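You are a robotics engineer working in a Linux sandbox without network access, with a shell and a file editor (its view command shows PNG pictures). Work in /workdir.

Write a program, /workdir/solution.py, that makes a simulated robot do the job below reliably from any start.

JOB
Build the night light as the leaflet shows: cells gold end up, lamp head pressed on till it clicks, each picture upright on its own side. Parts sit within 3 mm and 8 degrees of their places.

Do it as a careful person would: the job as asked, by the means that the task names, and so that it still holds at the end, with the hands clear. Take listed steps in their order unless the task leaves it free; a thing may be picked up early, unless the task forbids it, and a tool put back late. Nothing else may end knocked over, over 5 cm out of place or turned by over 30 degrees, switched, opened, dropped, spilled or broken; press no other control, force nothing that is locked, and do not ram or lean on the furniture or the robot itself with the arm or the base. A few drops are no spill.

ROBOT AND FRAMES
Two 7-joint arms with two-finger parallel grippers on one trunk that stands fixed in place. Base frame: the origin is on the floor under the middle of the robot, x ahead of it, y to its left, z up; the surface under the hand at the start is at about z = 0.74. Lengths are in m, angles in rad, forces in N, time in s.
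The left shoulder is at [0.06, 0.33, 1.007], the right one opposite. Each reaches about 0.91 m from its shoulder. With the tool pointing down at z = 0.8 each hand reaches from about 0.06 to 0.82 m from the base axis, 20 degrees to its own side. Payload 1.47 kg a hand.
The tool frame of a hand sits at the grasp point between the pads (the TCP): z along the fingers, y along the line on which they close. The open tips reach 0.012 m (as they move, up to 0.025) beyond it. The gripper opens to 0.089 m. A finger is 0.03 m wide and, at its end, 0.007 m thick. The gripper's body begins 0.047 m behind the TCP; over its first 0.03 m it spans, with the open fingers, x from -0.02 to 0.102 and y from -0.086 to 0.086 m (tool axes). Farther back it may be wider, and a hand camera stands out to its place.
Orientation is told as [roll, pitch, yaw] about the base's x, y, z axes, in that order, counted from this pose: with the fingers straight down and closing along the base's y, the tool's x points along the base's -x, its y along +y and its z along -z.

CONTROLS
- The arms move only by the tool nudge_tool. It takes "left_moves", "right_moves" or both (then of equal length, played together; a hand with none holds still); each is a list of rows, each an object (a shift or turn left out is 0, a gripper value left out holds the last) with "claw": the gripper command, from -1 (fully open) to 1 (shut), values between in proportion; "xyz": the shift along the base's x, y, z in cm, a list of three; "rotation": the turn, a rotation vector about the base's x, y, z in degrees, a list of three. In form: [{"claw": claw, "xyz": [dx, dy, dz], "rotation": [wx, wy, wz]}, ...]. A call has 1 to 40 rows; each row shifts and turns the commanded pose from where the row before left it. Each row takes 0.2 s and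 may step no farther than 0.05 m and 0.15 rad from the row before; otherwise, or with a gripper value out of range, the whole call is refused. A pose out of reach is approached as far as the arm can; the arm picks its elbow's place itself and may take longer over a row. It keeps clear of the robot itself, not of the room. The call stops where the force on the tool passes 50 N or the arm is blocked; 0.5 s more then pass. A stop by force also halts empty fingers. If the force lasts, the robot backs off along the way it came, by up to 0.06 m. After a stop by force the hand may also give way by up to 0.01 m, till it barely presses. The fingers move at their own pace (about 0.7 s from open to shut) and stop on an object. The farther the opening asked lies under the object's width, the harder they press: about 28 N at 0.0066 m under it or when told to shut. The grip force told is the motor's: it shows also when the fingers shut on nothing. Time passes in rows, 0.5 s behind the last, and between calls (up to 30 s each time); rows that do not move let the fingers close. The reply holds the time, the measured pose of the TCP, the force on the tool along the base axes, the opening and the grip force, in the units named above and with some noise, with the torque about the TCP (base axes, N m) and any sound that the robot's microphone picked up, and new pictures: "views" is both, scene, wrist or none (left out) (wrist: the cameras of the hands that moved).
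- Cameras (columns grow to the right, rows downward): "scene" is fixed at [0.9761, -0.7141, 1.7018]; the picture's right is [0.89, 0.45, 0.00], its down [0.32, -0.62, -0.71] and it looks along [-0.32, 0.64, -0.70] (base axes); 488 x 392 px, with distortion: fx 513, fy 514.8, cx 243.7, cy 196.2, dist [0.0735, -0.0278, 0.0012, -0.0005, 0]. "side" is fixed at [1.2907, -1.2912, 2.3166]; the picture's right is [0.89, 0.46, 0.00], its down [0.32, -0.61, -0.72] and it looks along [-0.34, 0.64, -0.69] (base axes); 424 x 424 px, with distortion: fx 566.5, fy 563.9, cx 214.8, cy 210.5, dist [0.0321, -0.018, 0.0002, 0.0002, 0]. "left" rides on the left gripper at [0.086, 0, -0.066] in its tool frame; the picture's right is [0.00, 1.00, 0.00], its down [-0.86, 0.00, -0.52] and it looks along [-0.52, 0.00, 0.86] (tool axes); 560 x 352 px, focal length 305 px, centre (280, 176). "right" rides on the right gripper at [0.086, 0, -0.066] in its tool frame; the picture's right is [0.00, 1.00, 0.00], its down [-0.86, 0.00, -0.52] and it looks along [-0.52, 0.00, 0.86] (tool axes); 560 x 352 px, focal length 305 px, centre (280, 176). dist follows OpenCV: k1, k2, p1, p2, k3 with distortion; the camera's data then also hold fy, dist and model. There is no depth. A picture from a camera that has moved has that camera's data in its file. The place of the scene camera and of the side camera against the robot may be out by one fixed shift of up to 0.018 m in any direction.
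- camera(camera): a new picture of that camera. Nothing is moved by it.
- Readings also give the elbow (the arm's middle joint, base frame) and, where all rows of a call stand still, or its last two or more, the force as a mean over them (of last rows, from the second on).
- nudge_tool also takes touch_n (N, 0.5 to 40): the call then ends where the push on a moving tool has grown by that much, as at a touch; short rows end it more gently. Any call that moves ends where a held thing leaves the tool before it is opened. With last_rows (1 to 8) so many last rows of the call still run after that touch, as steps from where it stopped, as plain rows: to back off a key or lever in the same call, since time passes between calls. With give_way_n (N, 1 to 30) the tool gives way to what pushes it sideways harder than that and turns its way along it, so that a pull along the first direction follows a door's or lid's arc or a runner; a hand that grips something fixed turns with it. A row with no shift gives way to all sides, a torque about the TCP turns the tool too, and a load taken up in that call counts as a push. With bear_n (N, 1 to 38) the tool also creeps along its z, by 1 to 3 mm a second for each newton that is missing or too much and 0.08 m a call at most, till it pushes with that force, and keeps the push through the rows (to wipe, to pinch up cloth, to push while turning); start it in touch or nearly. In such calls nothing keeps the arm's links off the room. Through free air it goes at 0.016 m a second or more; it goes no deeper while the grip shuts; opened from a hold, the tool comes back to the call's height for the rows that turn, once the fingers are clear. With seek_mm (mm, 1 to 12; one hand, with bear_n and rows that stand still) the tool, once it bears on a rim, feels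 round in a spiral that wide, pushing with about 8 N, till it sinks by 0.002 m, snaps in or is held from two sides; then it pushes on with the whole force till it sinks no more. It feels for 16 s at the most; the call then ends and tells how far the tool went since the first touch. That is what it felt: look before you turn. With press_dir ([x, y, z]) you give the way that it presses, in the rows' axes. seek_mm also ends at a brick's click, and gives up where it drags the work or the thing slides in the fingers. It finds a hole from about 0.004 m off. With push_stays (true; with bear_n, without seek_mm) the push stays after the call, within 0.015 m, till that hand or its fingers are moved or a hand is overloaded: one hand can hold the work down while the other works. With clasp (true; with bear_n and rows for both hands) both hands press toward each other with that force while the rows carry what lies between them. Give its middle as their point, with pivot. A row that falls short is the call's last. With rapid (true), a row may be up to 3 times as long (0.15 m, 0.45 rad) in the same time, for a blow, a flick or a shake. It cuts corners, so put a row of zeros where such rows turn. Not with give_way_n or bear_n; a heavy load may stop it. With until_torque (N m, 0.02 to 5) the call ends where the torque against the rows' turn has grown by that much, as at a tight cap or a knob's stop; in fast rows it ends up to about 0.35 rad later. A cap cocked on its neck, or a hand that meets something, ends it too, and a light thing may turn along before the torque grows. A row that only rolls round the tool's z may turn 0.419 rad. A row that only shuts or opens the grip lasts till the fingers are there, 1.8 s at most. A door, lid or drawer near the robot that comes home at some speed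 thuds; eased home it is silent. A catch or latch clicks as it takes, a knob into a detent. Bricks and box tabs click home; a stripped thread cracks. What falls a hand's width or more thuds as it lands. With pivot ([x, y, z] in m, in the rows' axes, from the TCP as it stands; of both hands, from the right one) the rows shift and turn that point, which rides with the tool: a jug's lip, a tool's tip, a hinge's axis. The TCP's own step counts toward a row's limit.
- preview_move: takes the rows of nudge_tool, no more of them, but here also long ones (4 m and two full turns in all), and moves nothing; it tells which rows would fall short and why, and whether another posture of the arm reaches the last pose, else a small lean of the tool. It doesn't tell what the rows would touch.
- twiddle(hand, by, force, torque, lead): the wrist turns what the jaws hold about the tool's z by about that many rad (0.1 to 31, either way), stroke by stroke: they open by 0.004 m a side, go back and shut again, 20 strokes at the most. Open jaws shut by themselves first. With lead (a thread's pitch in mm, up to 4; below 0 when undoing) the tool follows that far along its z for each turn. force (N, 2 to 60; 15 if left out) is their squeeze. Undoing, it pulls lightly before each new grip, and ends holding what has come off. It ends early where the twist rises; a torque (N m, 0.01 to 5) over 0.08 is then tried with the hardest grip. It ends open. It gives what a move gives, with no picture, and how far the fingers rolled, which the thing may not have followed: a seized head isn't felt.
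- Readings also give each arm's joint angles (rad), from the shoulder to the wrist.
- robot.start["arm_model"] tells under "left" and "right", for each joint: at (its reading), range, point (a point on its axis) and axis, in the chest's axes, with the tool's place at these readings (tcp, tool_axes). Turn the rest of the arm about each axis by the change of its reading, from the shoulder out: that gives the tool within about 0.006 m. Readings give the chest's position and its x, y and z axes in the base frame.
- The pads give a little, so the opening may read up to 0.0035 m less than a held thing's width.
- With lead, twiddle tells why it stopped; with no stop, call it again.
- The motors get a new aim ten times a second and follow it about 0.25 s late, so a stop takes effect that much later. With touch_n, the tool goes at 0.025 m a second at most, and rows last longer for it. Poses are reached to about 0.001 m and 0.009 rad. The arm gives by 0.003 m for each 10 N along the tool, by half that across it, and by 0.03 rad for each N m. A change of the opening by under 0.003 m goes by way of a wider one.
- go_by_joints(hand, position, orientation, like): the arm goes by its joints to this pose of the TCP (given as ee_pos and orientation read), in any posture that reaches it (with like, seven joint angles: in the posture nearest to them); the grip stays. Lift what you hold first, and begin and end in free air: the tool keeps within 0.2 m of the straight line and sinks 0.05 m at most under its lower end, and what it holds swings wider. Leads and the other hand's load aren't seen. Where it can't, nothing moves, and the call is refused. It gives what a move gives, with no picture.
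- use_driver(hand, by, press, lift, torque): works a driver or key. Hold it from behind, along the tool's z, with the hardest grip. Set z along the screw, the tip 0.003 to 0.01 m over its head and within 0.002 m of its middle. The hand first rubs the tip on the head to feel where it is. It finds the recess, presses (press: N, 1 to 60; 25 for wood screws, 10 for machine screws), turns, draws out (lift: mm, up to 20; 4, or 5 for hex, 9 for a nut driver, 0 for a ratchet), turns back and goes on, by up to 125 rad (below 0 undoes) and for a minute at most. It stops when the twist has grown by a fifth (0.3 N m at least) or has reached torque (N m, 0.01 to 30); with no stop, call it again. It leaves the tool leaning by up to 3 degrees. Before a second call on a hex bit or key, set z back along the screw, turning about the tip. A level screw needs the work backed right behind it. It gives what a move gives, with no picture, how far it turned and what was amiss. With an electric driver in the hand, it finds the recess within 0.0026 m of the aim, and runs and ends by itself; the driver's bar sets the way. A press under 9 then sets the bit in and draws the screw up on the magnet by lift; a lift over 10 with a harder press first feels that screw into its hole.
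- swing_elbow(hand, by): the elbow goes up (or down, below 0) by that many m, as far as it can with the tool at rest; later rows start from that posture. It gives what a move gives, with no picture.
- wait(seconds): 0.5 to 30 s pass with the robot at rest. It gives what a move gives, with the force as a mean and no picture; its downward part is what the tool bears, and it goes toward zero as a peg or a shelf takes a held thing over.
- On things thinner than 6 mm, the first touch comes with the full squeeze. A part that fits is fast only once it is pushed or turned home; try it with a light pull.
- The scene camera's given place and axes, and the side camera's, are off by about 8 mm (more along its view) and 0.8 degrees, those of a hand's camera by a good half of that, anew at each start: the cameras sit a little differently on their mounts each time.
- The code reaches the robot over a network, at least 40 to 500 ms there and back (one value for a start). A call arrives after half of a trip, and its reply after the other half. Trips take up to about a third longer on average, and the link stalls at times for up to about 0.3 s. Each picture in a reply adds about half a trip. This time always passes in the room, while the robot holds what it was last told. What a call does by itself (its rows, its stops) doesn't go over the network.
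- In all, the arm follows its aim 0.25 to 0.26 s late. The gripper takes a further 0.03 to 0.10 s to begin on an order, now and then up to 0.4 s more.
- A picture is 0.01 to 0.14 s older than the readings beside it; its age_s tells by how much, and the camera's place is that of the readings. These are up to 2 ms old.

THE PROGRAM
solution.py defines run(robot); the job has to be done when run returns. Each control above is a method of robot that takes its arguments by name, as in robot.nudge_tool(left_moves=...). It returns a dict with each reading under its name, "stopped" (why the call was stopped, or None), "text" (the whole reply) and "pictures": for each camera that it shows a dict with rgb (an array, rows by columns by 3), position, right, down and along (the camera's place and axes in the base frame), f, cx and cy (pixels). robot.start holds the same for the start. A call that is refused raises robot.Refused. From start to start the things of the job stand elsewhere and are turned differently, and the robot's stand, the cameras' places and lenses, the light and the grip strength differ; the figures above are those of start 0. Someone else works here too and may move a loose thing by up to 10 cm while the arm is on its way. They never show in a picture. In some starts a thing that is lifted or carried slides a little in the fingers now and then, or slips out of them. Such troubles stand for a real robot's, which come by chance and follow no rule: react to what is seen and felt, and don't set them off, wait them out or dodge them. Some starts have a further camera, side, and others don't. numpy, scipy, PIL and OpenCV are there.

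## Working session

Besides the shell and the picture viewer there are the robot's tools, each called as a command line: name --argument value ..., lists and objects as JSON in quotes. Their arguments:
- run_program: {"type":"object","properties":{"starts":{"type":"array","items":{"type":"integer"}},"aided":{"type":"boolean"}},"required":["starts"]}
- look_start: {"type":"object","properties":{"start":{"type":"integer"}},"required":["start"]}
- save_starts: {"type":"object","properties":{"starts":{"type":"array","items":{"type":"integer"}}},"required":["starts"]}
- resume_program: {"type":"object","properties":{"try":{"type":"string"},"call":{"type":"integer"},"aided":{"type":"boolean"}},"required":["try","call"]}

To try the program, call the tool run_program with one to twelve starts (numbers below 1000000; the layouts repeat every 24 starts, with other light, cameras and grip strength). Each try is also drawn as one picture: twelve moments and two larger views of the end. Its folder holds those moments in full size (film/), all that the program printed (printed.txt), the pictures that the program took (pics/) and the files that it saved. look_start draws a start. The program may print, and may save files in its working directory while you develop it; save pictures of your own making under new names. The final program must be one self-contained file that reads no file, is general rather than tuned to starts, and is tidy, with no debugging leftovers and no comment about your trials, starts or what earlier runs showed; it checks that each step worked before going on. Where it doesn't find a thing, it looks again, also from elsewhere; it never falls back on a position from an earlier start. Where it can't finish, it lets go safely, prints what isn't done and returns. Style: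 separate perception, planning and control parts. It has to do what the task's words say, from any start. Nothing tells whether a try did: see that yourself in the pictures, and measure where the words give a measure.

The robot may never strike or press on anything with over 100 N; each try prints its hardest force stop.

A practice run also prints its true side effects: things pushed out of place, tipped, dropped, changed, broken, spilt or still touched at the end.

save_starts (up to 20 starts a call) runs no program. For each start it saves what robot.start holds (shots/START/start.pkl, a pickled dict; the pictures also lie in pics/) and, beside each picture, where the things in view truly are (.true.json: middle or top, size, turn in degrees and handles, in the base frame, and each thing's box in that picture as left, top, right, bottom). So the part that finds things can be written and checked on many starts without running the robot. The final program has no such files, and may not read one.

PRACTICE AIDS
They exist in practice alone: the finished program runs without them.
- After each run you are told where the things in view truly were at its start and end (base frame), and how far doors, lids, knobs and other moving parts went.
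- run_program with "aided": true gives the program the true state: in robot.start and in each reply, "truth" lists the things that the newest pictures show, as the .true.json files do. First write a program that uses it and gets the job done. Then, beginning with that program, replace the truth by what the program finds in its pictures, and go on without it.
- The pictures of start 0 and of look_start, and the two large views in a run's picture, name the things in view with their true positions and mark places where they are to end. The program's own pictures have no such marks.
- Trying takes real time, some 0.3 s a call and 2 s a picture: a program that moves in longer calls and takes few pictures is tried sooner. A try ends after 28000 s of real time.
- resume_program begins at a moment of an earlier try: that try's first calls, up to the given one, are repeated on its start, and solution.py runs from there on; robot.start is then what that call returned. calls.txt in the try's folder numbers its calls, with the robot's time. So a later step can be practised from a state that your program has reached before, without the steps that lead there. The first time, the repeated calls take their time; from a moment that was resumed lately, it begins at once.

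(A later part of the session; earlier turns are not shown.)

View /workdir/tmp/m.png

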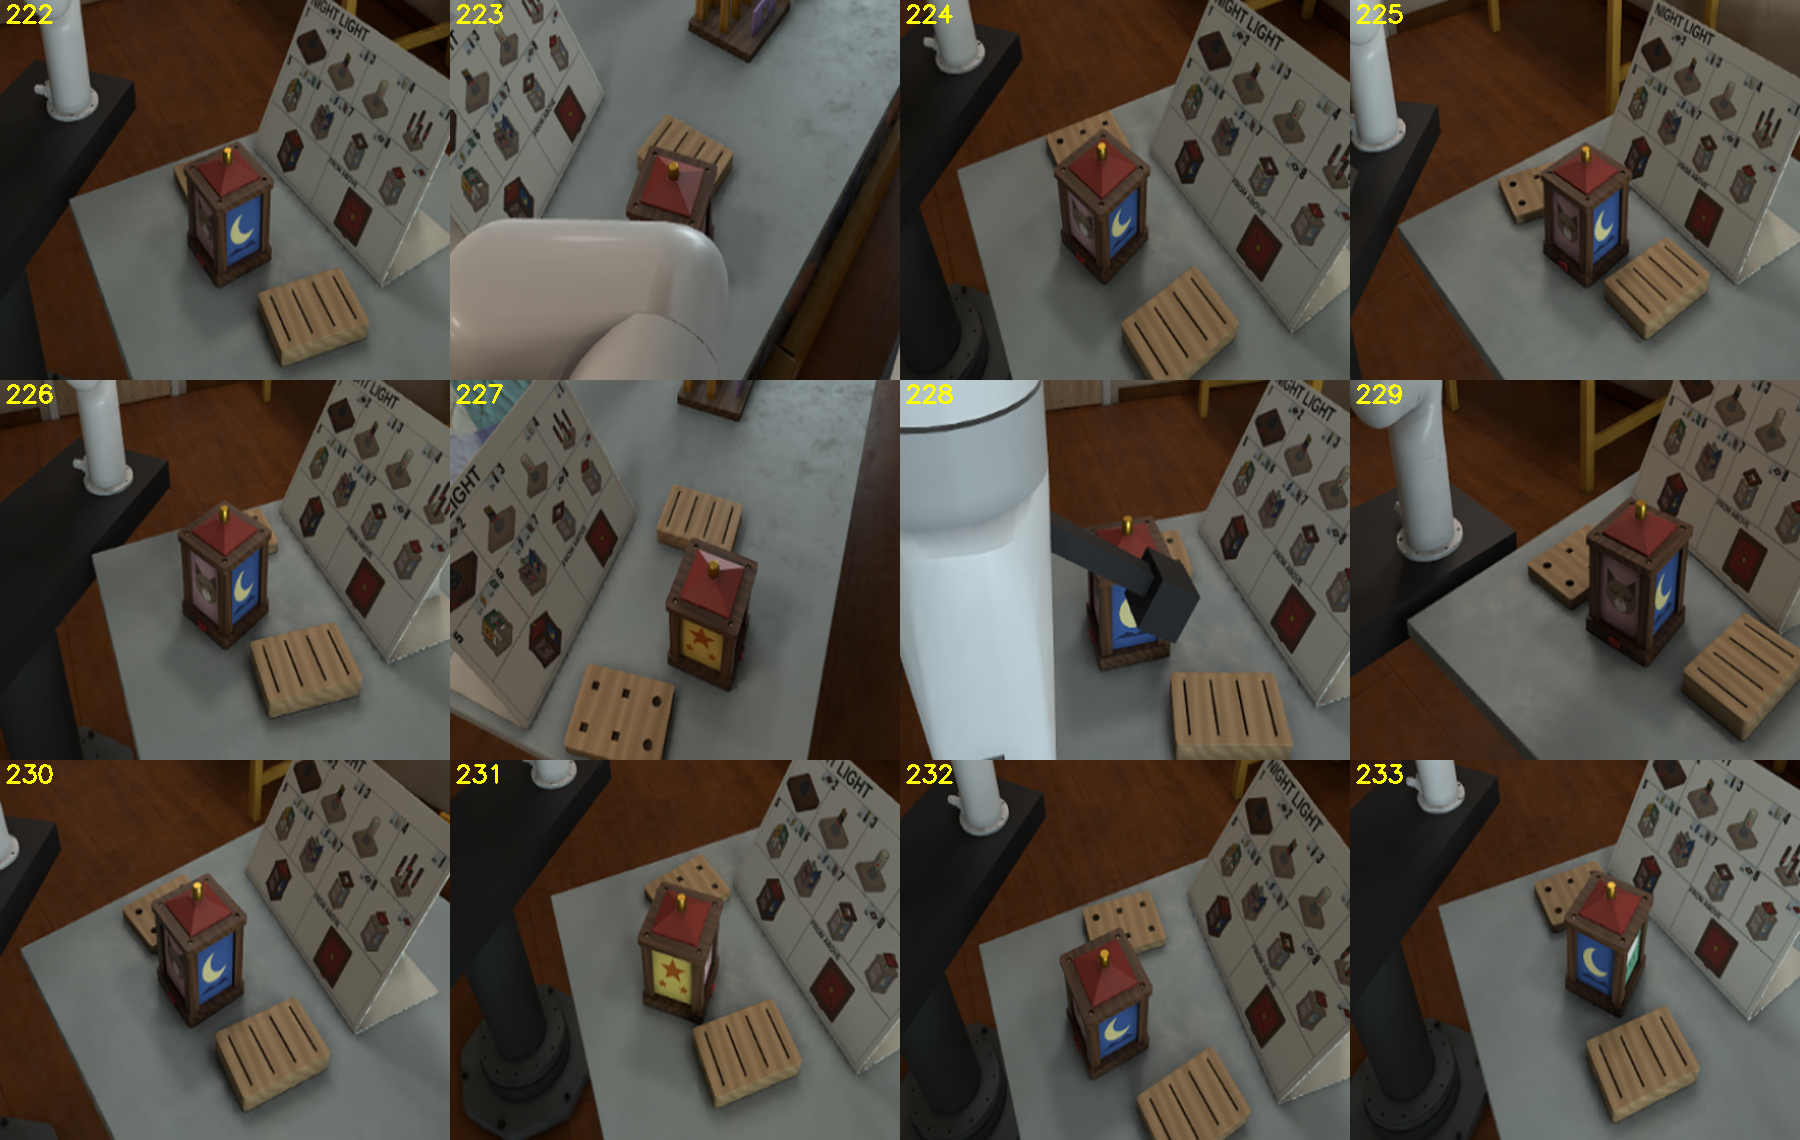

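run_program --starts '[234,235,236,237,238,239,240,241,242,243,244,245]'

```text
start 234: the program ran to its end; ended at 507 s after 296 calls; force stops 0; side effects: none; picture: runs/030_start234/film.png
truly, at the start (base frame, m): night light base middle [0.593, 0.012, 0.759], turned -51.0 degrees; battery cell middle [0.484, 0.178, 0.77], turned -42.0 degrees; battery cell middle [0.529, 0.138, 0.77], turned -42.0 degrees; grooved post middle [0.521, 0.219, 0.812], turned -42.0 degrees; grooved post middle [0.566, 0.179, 0.812], turned -42.0 degrees; grooved post middle [0.558, 0.26, 0.812], turned -132.0 degrees; grooved post middle [0.602, 0.22, 0.812], turned 48.0 degrees; cat panel middle [0.765, -0.063, 0.8], turned -58.0 degrees; moon panel middle [0.697, -0.105, 0.8], turned -58.0 degrees; cloud panel middle [0.799, -0.042, 0.8], turned -58.0 degrees; star panel middle [0.731, -0.084, 0.8], turned -58.0 degrees; top frame middle [0.423, 0.079, 0.745], turned -49.0 degrees; lantern roof middle [0.687, -0.252, 0.764], turned -41.0 degrees; lamp head middle [0.53, -0.11, 0.771], turned 6.0 degrees; post holder middle [0.544, 0.198, 0.749], turned -42.0 degrees; panel holder middle [0.748, -0.075, 0.755], turned -58.0 degrees
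truly, at the end (base frame, m): night light base middle [0.593, 0.012, 0.759], turned -51.0 degrees; battery cell middle [0.59, 0.022, 0.784], turned -171.0 degrees; battery cell middle [0.6, 0.009, 0.784], turned 84.0 degrees; grooved post middle [0.601, 0.081, 0.813], turned -140.0 degrees; grooved post middle [0.529, 0.022, 0.813], turned -51.0 degrees; grooved post middle [0.661, 0.008, 0.813], turned 129.0 degrees; grooved post middle [0.588, -0.051, 0.813], turned 39.0 degrees; cat panel middle [0.558, -0.015, 0.814], turned -50.0 degrees; moon panel middle [0.625, -0.021, 0.814], turned 39.0 degrees; cloud panel middle [0.631, 0.044, 0.814], turned -51.0 degrees; star panel middle [0.565, 0.052, 0.814], turned -140.0 degrees; top frame middle [0.595, 0.014, 0.875], turned -51.0 degrees; lantern roof middle [0.595, 0.015, 0.896], turned -51.0 degrees; lamp head middle [0.595, 0.015, 0.802], turned 15.0 degrees
The night light is built.

start 235: the program ran to its end; ended at 575 s after 302 calls; force stops 0; side effects: none; picture: runs/030_start235/film.png
truly, at the start (base frame, m): night light base middle [0.606, -0.087, 0.759], turned -70.0 degrees; battery cell middle [0.497, 0.096, 0.77], turned -54.0 degrees; battery cell middle [0.533, 0.048, 0.77], turned -54.0 degrees; grooved post middle [0.541, 0.129, 0.812], turned -54.0 degrees; grooved post middle [0.577, 0.08, 0.812], turned -54.0 degrees; grooved post middle [0.585, 0.161, 0.812], turned -144.0 degrees; grooved post middle [0.621, 0.113, 0.812], turned 36.0 degrees; cat panel middle [0.82, -0.16, 0.8], turned -55.0 degrees; moon panel middle [0.754, -0.205, 0.8], turned -55.0 degrees; cloud panel middle [0.852, -0.137, 0.8], turned -55.0 degrees; star panel middle [0.787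, -0.182, 0.8], turned -55.0 degrees; top frame middle [0.413, 0.007, 0.745], turned -42.0 degrees; lantern roof middle [0.671, -0.296, 0.764], turned 106.0 degrees; lamp head middle [0.554, -0.238, 0.771], turned -10.0 degrees; post holder middle [0.559, 0.103, 0.749], turned -54.0 degrees
truly, at the end (base frame, m): night light base middle [0.607, -0.087, 0.759], turned -70.0 degrees; battery cell middle [0.607, -0.077, 0.784], turned 170.0 degrees; battery cell middle [0.613, -0.093, 0.784], turned 155.0 degrees; grooved post middle [0.67, -0.113, 0.813], turned 108.0 degrees; grooved post middle [0.549, -0.056, 0.813], turned -70.0 degrees; grooved post middle [0.638, -0.025, 0.813], turned -160.0 degrees; grooved post middle [0.581, -0.145, 0.813], turned 21.0 degrees; cat panel middle [0.565, -0.101, 0.814], turned -70.0 degrees; moon panel middle [0.625, -0.128, 0.814], turned 20.0 degrees; cloud panel middle [0.653, -0.069, 0.814], turned -70.0 degrees; star panel middle [0.593, -0.041, 0.814], turned 19.0 degrees; top frame middle [0.609, -0.086, 0.875], turned -70.0 degrees; lantern roof middle [0.609, -0.085, 0.896], turned 110.0 degrees; lamp head middle [0.61, -0.085, 0.802], turned -1.0 degrees
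The night light is built.

start 236: the program ran to its end; ended at 670 s after 321 calls; force stops 0; side effects: none; picture: runs/030_start236/film.png
truly, at the start (base frame, m): night light base middle [0.643, -0.019, 0.759], turned -69.0 degrees; battery cell middle [0.502, 0.11, 0.77], turned -33.0 degrees; battery cell middle [0.553, 0.078, 0.77], turned -33.0 degrees; grooved post middle [0.532, 0.157, 0.812], turned -33.0 degrees; grooved post middle [0.583, 0.124, 0.812], turned -33.0 degrees; grooved post middle [0.562, 0.203, 0.812], turned -123.0 degrees; grooved post middle [0.612, 0.17, 0.812], turned 57.0 degrees; cat panel middle [0.799, -0.122, 0.8], turned -60.0 degrees; moon panel middle [0.73, -0.163, 0.8], turned -60.0 degrees; cloud panel middle [0.834, -0.102, 0.8], turned -60.0 degrees; star panel middle [0.765, -0.142, 0.8], turned -60.0 degrees; top frame middle [0.429, 0.008, 0.745], turned -127.0 degrees; lantern roof middle [0.665, -0.294, 0.764], turned 38.0 degrees; lamp head middle [0.569, -0.153, 0.771], turned -59.0 degrees; post holder middle [0.558, 0.139, 0.749], turned -33.0 degrees; panel holder middle [0.782, -0.133, 0.755], turned -60.0 degrees
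truly, at the end (base frame, m): night light base middle [0.643, -0.019, 0.759], turned -69.0 degrees; battery cell middle [0.642, -0.009, 0.784], turned 171.0 degrees; battery cell middle [0.649, -0.025, 0.784], turned -38.0 degrees; grooved post middle [0.618, -0.078, 0.813], turned 22.0 degrees; grooved post middle [0.584, 0.01, 0.813], turned -68.0 degrees; grooved post middle [0.671, 0.044, 0.813], turned -159.0 degrees; grooved post middle [0.706, -0.043, 0.813], turned 111.0 degrees; cat panel middle [0.601, -0.034, 0.814], turned -69.0 degrees; moon panel middle [0.663, -0.06, 0.814], turned 22.0 degrees; cloud panel middle [0.688, 0.0, 0.814], turned -68.0 degrees; star panel middle [0.628, 0.026, 0.814], turned 21.0 degrees; top frame middle [0.644, -0.016, 0.875], turned -158.0 degrees; lantern roof middle [0.645, -0.017, 0.896], turned 22.0 degrees; lamp head middle [0.645, -0.017, 0.802], turned -53.0 degrees
The night light is built.

start 237: the program ran to its end; ended at 556 s after 314 calls; force stops 0; side effects: none; picture: runs/030_start237/film.png
truly, at the start (base frame, m): night light base middle [0.599, -0.09, 0.759], turned -50.0 degrees; battery cell middle [0.488, 0.116, 0.77], turned -47.0 degrees; battery cell middle [0.529, 0.072, 0.77], turned -47.0 degrees; grooved post middle [0.529, 0.154, 0.812], turned -47.0 degrees; grooved post middle [0.569, 0.11, 0.812], turned -47.0 degrees; grooved post middle [0.569, 0.191, 0.812], turned -137.0 degrees; grooved post middle [0.61, 0.147, 0.812], turned 43.0 degrees; cat panel middle [0.79, -0.107, 0.8], turned -51.0 degrees; moon panel middle [0.728, -0.157, 0.8], turned -51.0 degrees; cloud panel middle [0.821, -0.082, 0.8], turned -51.0 degrees; star panel middle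 [0.759, -0.132, 0.8], turned -51.0 degrees; top frame middle [0.407, -0.002, 0.745], turned -50.0 degrees; lantern roof middle [0.729, -0.309, 0.764], turned 136.0 degrees; lamp head middle [0.628, -0.23, 0.771], turned 109.0 degrees; post holder middle [0.549, 0.13, 0.749], turned -47.0 degrees
truly, at the end (base frame, m): night light base middle [0.599, -0.09, 0.759], turned -50.0 degrees; battery cell middle [0.595, -0.081, 0.784], turned -170.0 degrees; battery cell middle [0.606, -0.093, 0.784], turned -50.0 degrees; grooved post middle [0.667, -0.093, 0.813], turned 129.0 degrees; grooved post middle [0.534, -0.082, 0.813], turned -50.0 degrees; grooved post middle [0.606, -0.021, 0.813], turned -139.0 degrees; grooved post middle [0.595, -0.154, 0.813], turned 41.0 degrees; cat panel middle [0.564, -0.118, 0.814], turned -50.0 degrees; moon panel middle [0.632, -0.123, 0.814], turned 40.0 degrees; cloud panel middle [0.636, -0.056, 0.814], turned -50.0 degrees; star panel middle [0.571, -0.051, 0.814], turned -140.0 degrees; top frame middle [0.601, -0.088, 0.875], turned -50.0 degrees; lantern roof middle [0.601, -0.088, 0.896], turned 130.0 degrees; lamp head middle [0.601, -0.087, 0.802], turned 134.0 degrees
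The night light is built.

start 238: the program ran to its end; ended at 515 s after 275 calls; force stops 0; side effects: none; picture: runs/030_start238/film.png
truly, at the start (base frame, m): night light base middle [0.572, 0.021, 0.759], turned -76.0 degrees; battery cell middle [0.435, 0.204, 0.77], turned -46.0 degrees; battery cell middle [0.476, 0.161, 0.77], turned -46.0 degrees; grooved post middle [0.474, 0.243, 0.812], turned -46.0 degrees; grooved post middle [0.516, 0.199, 0.812], turned -46.0 degrees; grooved post middle [0.514, 0.281, 0.812], turned -136.0 degrees; grooved post middle [0.556, 0.238, 0.812], turned 44.0 degrees; cat panel middle [0.764, -0.094, 0.8], turned -68.0 degrees; moon panel middle [0.69, -0.124, 0.8], turned -68.0 degrees; cloud panel middle [0.801, -0.079, 0.8], turned -68.0 degrees; star panel middle [0.727, -0.109, 0.8], turned -68.0 degrees; top frame middle [0.347, 0.094, 0.745], turned 27.0 degrees; lantern roof middle [0.617, -0.24, 0.764], turned 71.0 degrees; lamp head middle [0.418, -0.058, 0.771], turned -73.0 degrees; post holder middle [0.495, 0.22, 0.749], turned -46.0 degrees; panel holder middle [0.745, -0.103, 0.755], turned -68.0 degrees
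truly, at the end (base frame, m): night light base middle [0.572, 0.021, 0.759], turned -76.0 degrees; battery cell middle [0.573, 0.031, 0.784], turned 44.0 degrees; battery cell middle [0.577, 0.015, 0.784], turned 44.0 degrees; grooved post middle [0.518, 0.057, 0.813], turned -76.0 degrees; grooved post middle [0.541, -0.034, 0.813], turned 14.0 degrees; grooved post middle [0.609, 0.08, 0.813], turned -166.0 degrees; grooved post middle [0.632, -0.011, 0.813], turned 103.0 degrees; cat panel middle [0.529, 0.011, 0.814], turned -76.0 degrees; moon panel middle [0.586, -0.023, 0.814], turned 14.0 degrees; cloud panel middle [0.62, 0.034, 0.814], turned -76.0 degrees; star panel middle [0.563, 0.068, 0.814], turned 14.0 degrees; top frame middle [0.576, 0.023, 0.875], turned 14.0 degrees; lantern roof middle [0.574, 0.024, 0.896], turned 104.0 degrees; lamp head middle [0.575, 0.023, 0.802], turned -58.0 degrees; post holder middle [0.495, 0.22, 0.749], turned -46.0 degrees
The night light is built.

start 239: the program ran to its end; ended at 797 s after 368 calls; force stops 0; side effects: none; picture: runs/030_start239/film.png
truly, at the start (base frame, m): night light base middle [0.637, -0.015, 0.759], turned -94.0 degrees; battery cell middle [0.675, 0.235, 0.77], turned -102.0 degrees; battery cell middle [0.663, 0.177, 0.77], turned -102.0 degrees; grooved post middle [0.729, 0.224, 0.812], turned -102.0 degrees; grooved post middle [0.716, 0.165, 0.812], turned -102.0 degrees; grooved post middle [0.783, 0.213, 0.812], turned 168.0 degrees; grooved post middle [0.77, 0.154, 0.812], turned -12.0 degrees; cat panel middle [0.725, -0.177, 0.8], turned -101.0 degrees; moon panel middle [0.647, -0.162, 0.8], turned -101.0 degrees; cloud panel middle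 [0.765, -0.185, 0.8], turned -101.0 degrees; star panel middle [0.686, -0.169, 0.8], turned -101.0 degrees; top frame middle [0.542, 0.177, 0.745], turned -92.0 degrees; lantern roof middle [0.521, -0.195, 0.764], turned 128.0 degrees; lamp head middle [0.501, -0.055, 0.771], turned -117.0 degrees; panel holder middle [0.705, -0.174, 0.755], turned -101.0 degrees
truly, at the end (base frame, m): night light base middle [0.637, -0.015, 0.759], turned -93.0 degrees; battery cell middle [0.64, -0.006, 0.784], turned 147.0 degrees; battery cell middle [0.639, -0.023, 0.784], turned 102.0 degrees; grooved post middle [0.595, 0.035, 0.813], turned -94.0 degrees; grooved post middle [0.69, 0.03, 0.813], turned 177.0 degrees; grooved post middle [0.684, -0.064, 0.813], turned 87.0 degrees; grooved post middle [0.59, -0.059, 0.813], turned -4.0 degrees; cat panel middle [0.592, -0.011, 0.814], turned -93.0 degrees; moon panel middle [0.636, -0.062, 0.814], turned 177.0 degrees; cloud panel middle [0.687, -0.017, 0.814], turned -93.0 degrees; star panel middle [0.642, 0.033, 0.814], turned 176.0 degrees; top frame middle [0.639, -0.016, 0.875], turned -93.0 degrees; lantern roof middle [0.64, -0.016, 0.896], turned 177.0 degrees; lamp head middle [0.64, -0.014, 0.802], turned -105.0 degrees
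The night light is built.

start 240: the program ran to its end; ended at 598 s after 311 calls; force stops 0; side effects: none; picture: runs/030_start240/film.png
truly, at the start (base frame, m): night light base middle [0.587, 0.015, 0.759], turned -21.0 degrees; battery cell middle [0.443, 0.188, 0.77], turned -42.0 degrees; battery cell middle [0.488, 0.148, 0.77], turned -42.0 degrees; grooved post middle [0.479, 0.229, 0.812], turned -42.0 degrees; grooved post middle [0.524, 0.189, 0.812], turned -42.0 degrees; grooved post middle [0.516, 0.27, 0.812], turned -132.0 degrees; grooved post middle [0.561, 0.231, 0.812], turned 48.0 degrees; cat panel middle [0.766, -0.031, 0.8], turned -50.0 degrees; moon panel middle [0.704, -0.082, 0.8], turned -50.0 degrees; cloud panel middle [0.796, -0.005, 0.8], turned -50.0 degrees; star panel middle [0.735, -0.056, 0.8], turned -50.0 degrees; top frame middle [0.363, 0.071, 0.745], turned -65.0 degrees; lantern roof middle [0.633, -0.222, 0.764], turned -111.0 degrees; lamp head middle [0.499, -0.129, 0.771], turned 116.0 degrees; post holder middle [0.502, 0.208, 0.749], turned -42.0 degrees; night light leaflet middle [0.817, 0.218, 0.873], turned -35.0 degrees
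truly, at the end (base frame, m): night light base middle [0.585, 0.015, 0.759], turned -22.0 degrees; battery cell middle [0.576, 0.021, 0.784], turned 83.0 degrees; battery cell middle [0.593, 0.015, 0.784], turned 98.0 degrees; grooved post middle [0.559, 0.079, 0.813], turned -111.0 degrees; grooved post middle [0.524, -0.008, 0.813], turned -22.0 degrees; grooved post middle [0.646, 0.044, 0.813], turned 159.0 degrees; grooved post middle [0.611, -0.043, 0.813], turned 68.0 degrees; cat panel middle [0.567, -0.026, 0.814], turned -22.0 degrees; moon panel middle [0.628, 0.001, 0.814], turned 68.0 degrees; cloud panel middle [0.602, 0.062, 0.814], turned -22.0 degrees; star panel middle [0.541, 0.036, 0.814], turned -112.0 degrees; top frame middle [0.586, 0.017, 0.875], turned -22.0 degrees; lantern roof middle [0.585, 0.018, 0.896], turned -112.0 degrees; lamp head middle [0.585, 0.018, 0.802], turned 123.0 degrees
The night light is built.

start 241: the program ran to its end; ended at 605 s after 309 calls; force stops 0; side effects: none; picture: runs/030_start241/film.png
truly, at the start (base frame, m): night light base middle [0.518, 0.052, 0.759], turned -42.0 degrees; battery cell middle [0.422, 0.204, 0.77], turned -38.0 degrees; battery cell middle [0.47, 0.167, 0.77], turned -38.0 degrees; grooved post middle [0.456, 0.247, 0.812], turned -38.0 degrees; grooved post middle [0.504, 0.21, 0.812], turned -38.0 degrees; grooved post middle [0.49, 0.291, 0.812], turned -128.0 degrees; grooved post middle [0.537, 0.254, 0.812], turned 52.0 degrees; cat panel middle [0.69, -0.023, 0.8], turned -24.0 degrees; moon panel middle [0.657, -0.096, 0.8], turned -24.0 degrees; cloud panel middle [0.706, 0.013, 0.8], turned -24.0 degrees; star panel middle [0.673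, -0.059, 0.8], turned -24.0 degrees; top frame middle [0.314, 0.127, 0.745], turned -41.0 degrees; lantern roof middle [0.603, -0.202, 0.764], turned -101.0 degrees; lamp head middle [0.385, -0.029, 0.771], turned -163.0 degrees; post holder middle [0.48, 0.228, 0.749], turned -38.0 degrees; panel holder middle [0.682, -0.042, 0.755], turned -24.0 degrees
truly, at the end (base frame, m): night light base middle [0.518, 0.051, 0.759], turned -43.0 degrees; battery cell middle [0.513, 0.06, 0.784], turned -163.0 degrees; battery cell middle [0.526, 0.048, 0.784], turned 49.0 degrees; grooved post middle [0.516, 0.12, 0.813], turned -132.0 degrees; grooved post middle [0.453, 0.051, 0.813], turned -43.0 degrees; grooved post middle [0.585, 0.057, 0.813], turned 137.0 degrees; grooved post middle [0.522, -0.013, 0.813], turned 47.0 degrees; cat panel middle [0.487, 0.018, 0.814], turned -42.0 degrees; moon panel middle [0.554, 0.022, 0.814], turned 48.0 degrees; cloud panel middle [0.55, 0.088, 0.814], turned -42.0 degrees; star panel middle [0.485, 0.085, 0.814], turned 48.0 degrees; top frame middle [0.52, 0.052, 0.875], turned -43.0 degrees; lantern roof middle [0.519, 0.053, 0.896], turned -43.0 degrees; lamp head middle [0.519, 0.054, 0.802], turned -145.0 degrees; post holder middle [0.48, 0.228, 0.749], turned -38.0 degrees
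The night light is built.

start 242: the program ran to its end; ended at 794 s after 414 calls; force stops 0; side effects: none; picture: runs/030_start242/film.png
truly, at the start (base frame, m): night light base middle [0.549, 0.004, 0.759], turned -50.0 degrees; battery cell middle [0.42, 0.184, 0.77], turned -40.0 degrees; battery cell middle [0.466, 0.146, 0.77], turned -40.0 degrees; grooved post middle [0.455, 0.226, 0.812], turned -40.0 degrees; grooved post middle [0.501, 0.188, 0.812], turned -40.0 degrees; grooved post middle [0.49, 0.269, 0.812], turned -130.0 degrees; grooved post middle [0.536, 0.23, 0.812], turned 50.0 degrees; cat panel middle [0.734, -0.026, 0.8], turned -37.0 degrees; moon panel middle [0.686, -0.09, 0.8], turned -37.0 degrees; cloud panel middle [0.758, 0.006, 0.8], turned -37.0 degrees; star panel middle [0.71, -0.058, 0.8], turned -37.0 degrees; top frame middle [0.362, 0.091, 0.745], turned -47.0 degrees; lantern roof middle [0.644, -0.213, 0.764], turned 62.0 degrees; lamp head middle [0.405, -0.036, 0.771], turned -78.0 degrees; post holder middle [0.478, 0.206, 0.749], turned -40.0 degrees; night light leaflet middle [0.817, 0.232, 0.873], turned -59.0 degrees
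truly, at the end (base frame, m): night light base middle [0.549, 0.003, 0.759], turned -51.0 degrees; battery cell middle [0.556, -0.001, 0.784], turned 154.0 degrees; battery cell middle [0.545, 0.012, 0.784], turned 39.0 degrees; grooved post middle [0.558, 0.072, 0.813], turned -141.0 degrees; grooved post middle [0.485, 0.013, 0.813], turned -51.0 degrees; grooved post middle [0.617, -0.001, 0.813], turned 128.0 degrees; grooved post middle [0.543, -0.06, 0.813], turned 39.0 degrees; cat panel middle [0.514, -0.023, 0.814], turned -51.0 degrees; moon panel middle [0.58, -0.031, 0.814], turned 39.0 degrees; cloud panel middle [0.586, 0.036, 0.814], turned -51.0 degrees; star panel middle [0.522, 0.043, 0.814], turned 39.0 degrees; top frame middle [0.551, 0.004, 0.875], turned -51.0 degrees; lantern roof middle [0.551, 0.005, 0.896], turned 129.0 degrees; lamp head middle [0.55, 0.006, 0.802], turned -89.0 degrees; post holder middle [0.478, 0.206, 0.749], turned -39.0 degrees
The night light is built.

start 243: the program ran to its end; ended at 560 s after 310 calls; force stops 0; side effects: none; picture: runs/030_start243/film.png
truly, at the start (base frame, m): night light base middle [0.591, 0.03, 0.759], turned -51.0 degrees; battery cell middle [0.437, 0.138, 0.77], turned -35.0 degrees; battery cell middle [0.486, 0.103, 0.77], turned -35.0 degrees; grooved post middle [0.469, 0.183, 0.812], turned -35.0 degrees; grooved post middle [0.518, 0.148, 0.812], turned -35.0 degrees; grooved post middle [0.501, 0.228, 0.812], turned -125.0 degrees; grooved post middle [0.55, 0.193, 0.812], turned 55.0 degrees; cat panel middle [0.758, -0.023, 0.8], turned -53.0 degrees; moon panel middle [0.694, -0.071, 0.8], turned -53.0 degrees; cloud panel middle [0.79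, 0.001, 0.8], turned -53.0 degrees; star panel middle [0.726, -0.047, 0.8], turned -53.0 degrees; top frame middle [0.344, 0.058, 0.745], turned -30.0 degrees; lantern roof middle [0.758, -0.207, 0.764], turned -54.0 degrees; lamp head middle [0.491, -0.11, 0.771], turned 37.0 degrees; post holder middle [0.494, 0.164, 0.749], turned -35.0 degrees; panel holder middle [0.742, -0.036, 0.755], turned -53.0 degrees
truly, at the end (base frame, m): night light base middle [0.59, 0.031, 0.759], turned -51.0 degrees; battery cell middle [0.587, 0.041, 0.784], turned -171.0 degrees; battery cell middle [0.598, 0.026, 0.784], turned 23.0 degrees; grooved post middle [0.526, 0.041, 0.813], turned -52.0 degrees; grooved post middle [0.584, -0.033, 0.813], turned 39.0 degrees; grooved post middle [0.599, 0.099, 0.813], turned -140.0 degrees; grooved post middle [0.658, 0.026, 0.813], turned 128.0 degrees; cat panel middle [0.554, 0.005, 0.814], turned -52.0 degrees; moon panel middle [0.621, -0.003, 0.814], turned 38.0 degrees; cloud panel middle [0.628, 0.063, 0.814], turned -52.0 degrees; star panel middle [0.563, 0.07, 0.814], turned 38.0 degrees; top frame middle [0.591, 0.032, 0.876], turned -52.0 degrees; lantern roof middle [0.59, 0.033, 0.896], turned -52.0 degrees; lamp head middle [0.592, 0.033, 0.802], turned 46.0 degrees
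The night light is built.

start 244: the program ran to its end; ended at 712 s after 334 calls; force stops 0; side effects: none; picture: runs/030_start244/film.png
truly, at the start (base frame, m): night light base middle [0.518, 0.052, 0.759], turned -60.0 degrees; battery cell middle [0.396, 0.188, 0.77], turned -46.0 degrees; battery cell middle [0.437, 0.145, 0.77], turned -46.0 degrees; grooved post middle [0.436, 0.226, 0.812], turned -46.0 degrees; grooved post middle [0.477, 0.183, 0.812], turned -46.0 degrees; grooved post middle [0.475, 0.264, 0.812], turned -136.0 degrees; grooved post middle [0.517, 0.221, 0.812], turned 44.0 degrees; cat panel middle [0.697, -0.011, 0.8], turned -32.0 degrees; moon panel middle [0.654, -0.079, 0.8], turned -32.0 degrees; cloud panel middle [0.718, 0.023, 0.8], turned -32.0 degrees; star panel middle [0.675, -0.045, 0.8], turned -32.0 degrees; top frame middle [0.317, 0.078, 0.745], turned -38.0 degrees; lantern roof middle [0.571, -0.209, 0.764], turned -141.0 degrees; lamp head middle [0.454, -0.074, 0.771], turned -43.0 degrees; post holder middle [0.456, 0.203, 0.749], turned -46.0 degrees; panel holder middle [0.686, -0.029, 0.755], turned -32.0 degrees
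truly, at the end (base frame, m): night light base middle [0.517, 0.052, 0.759], turned -60.0 degrees; battery cell middle [0.523, 0.047, 0.784], turned 15.0 degrees; battery cell middle [0.515, 0.062, 0.784], turned -120.0 degrees; grooved post middle [0.537, 0.119, 0.813], turned -150.0 degrees; grooved post middle [0.455, 0.072, 0.813], turned -59.0 degrees; grooved post middle [0.584, 0.037, 0.813], turned 120.0 degrees; grooved post middle [0.502, -0.01, 0.813], turned 30.0 degrees; cat panel middle [0.479, 0.032, 0.814], turned -60.0 degrees; moon panel middle [0.544, 0.014, 0.814], turned 30.0 degrees; cloud panel middle [0.56, 0.078, 0.814], turned -60.0 degrees; star panel middle [0.497, 0.096, 0.814], turned 31.0 degrees; top frame middle [0.52, 0.054, 0.875], turned -60.0 degrees; lantern roof middle [0.519, 0.055, 0.896], turned -150.0 degrees; lamp head middle [0.519, 0.055, 0.802], turned -28.0 degrees; post holder middle [0.456, 0.203, 0.749], turned -46.0 degrees
The night light is built.

start 245: the program ran to its end; ended at 571 s after 301 calls; force stops 0; side effects: none; picture: runs/030_start245/film.png
truly, at the start (base frame, m): night light base middle [0.555, 0.063, 0.759], turned -62.0 degrees; battery cell middle [0.422, 0.199, 0.77], turned -43.0 degrees; battery cell middle [0.467, 0.158, 0.77], turned -43.0 degrees; grooved post middle [0.46, 0.239, 0.812], turned -43.0 degrees; grooved post middle [0.504, 0.198, 0.812], turned -43.0 degrees; grooved post middle [0.497, 0.279, 0.812], turned -133.0 degrees; grooved post middle [0.541, 0.239, 0.812], turned 47.0 degrees; cat panel middle [0.733, 0.012, 0.8], turned -46.0 degrees; moon panel middle [0.675, -0.044, 0.8], turned -46.0 degrees; cloud panel middle [0.762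, 0.04, 0.8], turned -46.0 degrees; star panel middle [0.704, -0.016, 0.8], turned -46.0 degrees; top frame middle [0.331, 0.097, 0.745], turned -27.0 degrees; lantern roof middle [0.645, -0.163, 0.764], turned -153.0 degrees; lamp head middle [0.409, -0.062, 0.771], turned -22.0 degrees; post holder middle [0.482, 0.217, 0.749], turned -43.0 degrees; night light leaflet middle [0.755, 0.296, 0.873], turned -54.0 degrees
truly, at the end (base frame, m): night light base middle [0.554, 0.063, 0.759], turned -62.0 degrees; battery cell middle [0.552, 0.073, 0.784], turned 88.0 degrees; battery cell middle [0.56, 0.057, 0.784], turned 13.0 degrees; grooved post middle [0.575, 0.129, 0.813], turned -152.0 degrees; grooved post middle [0.492, 0.085, 0.813], turned -62.0 degrees; grooved post middle [0.619, 0.046, 0.813], turned 118.0 degrees; grooved post middle [0.537, 0.001, 0.813], turned 28.0 degrees; cat panel middle [0.514, 0.043, 0.814], turned -62.0 degrees; moon panel middle [0.578, 0.024, 0.814], turned 29.0 degrees; cloud panel middle [0.598, 0.087, 0.814], turned -62.0 degrees; star panel middle [0.534, 0.107, 0.814], turned 28.0 degrees; top frame middle [0.555, 0.064, 0.875], turned -61.0 degrees; lantern roof middle [0.555, 0.064, 0.896], turned -151.0 degrees; lamp head middle [0.556, 0.065, 0.802], turned -9.0 degrees; post holder middle [0.482, 0.217, 0.749], turned -43.0 degrees
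The night light is built.
```

View /workdir/tmp/m.png

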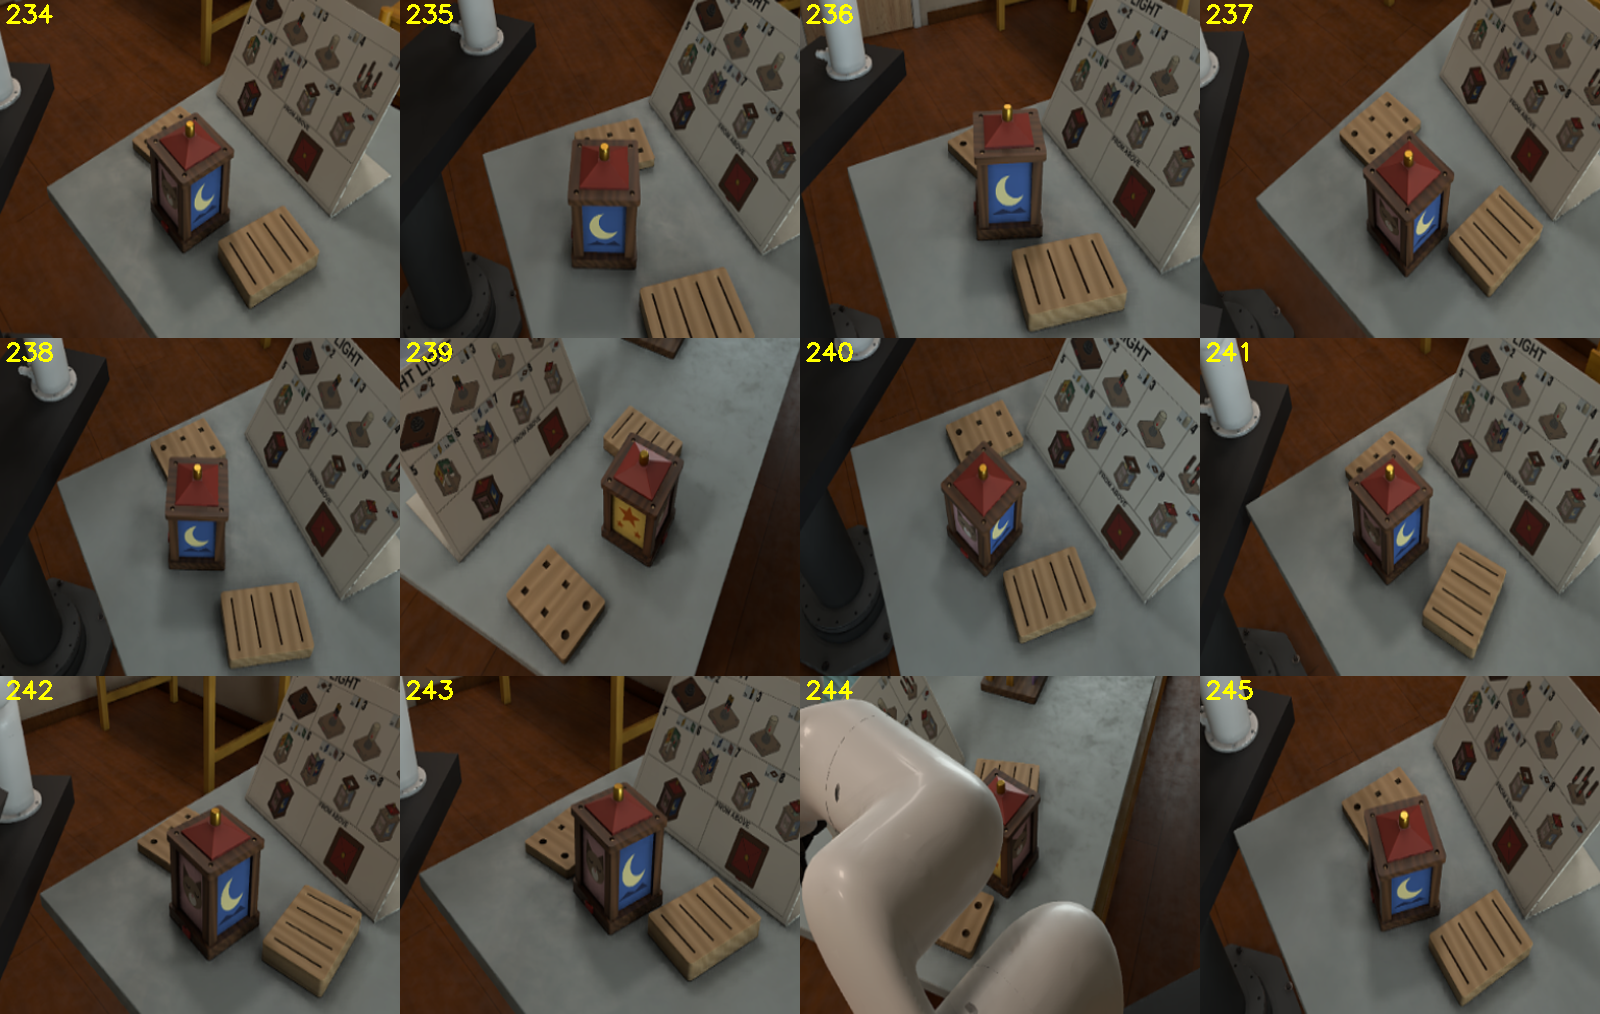

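```bash
cd /workdir; cat > tmp/contact.py <<'EOF'
import cv2,glob,sys,os,numpy as np
def sheet(run,out,cols=12,w=160):
    fs=[f for f in sorted(glob.glob(f'/workdir/runs/{run}/pics/*.png')) if '/000_' not in f][13:]; T=[]
    for f in fs:
        a=cv2.resize(cv2.imread(f),(w,w*352//560),interpolation=cv2.INTER_AREA); a=(255*(a/255.)**.7).astype(np.uint8)
        cv2.putText(a,os.path.basename(f)[:5],(2,12),0,.42,(0,0,255),1); T.append(a)
    T+=[np.zeros_like(T[0])]*(-len(T)%cols)
    cv2.imwrite(out,np.vstack([np.hstack(T[i:i+cols]) for i in range(0,len(T),cols)]))
for r in sys.argv[1:]: sheet(r,f'/workdir/tmp/c_{r[-3:]}.png')
EOF
python3 tmp/contact.py 030_start242 030_start239 030_start235
```

```text
(no output)
```

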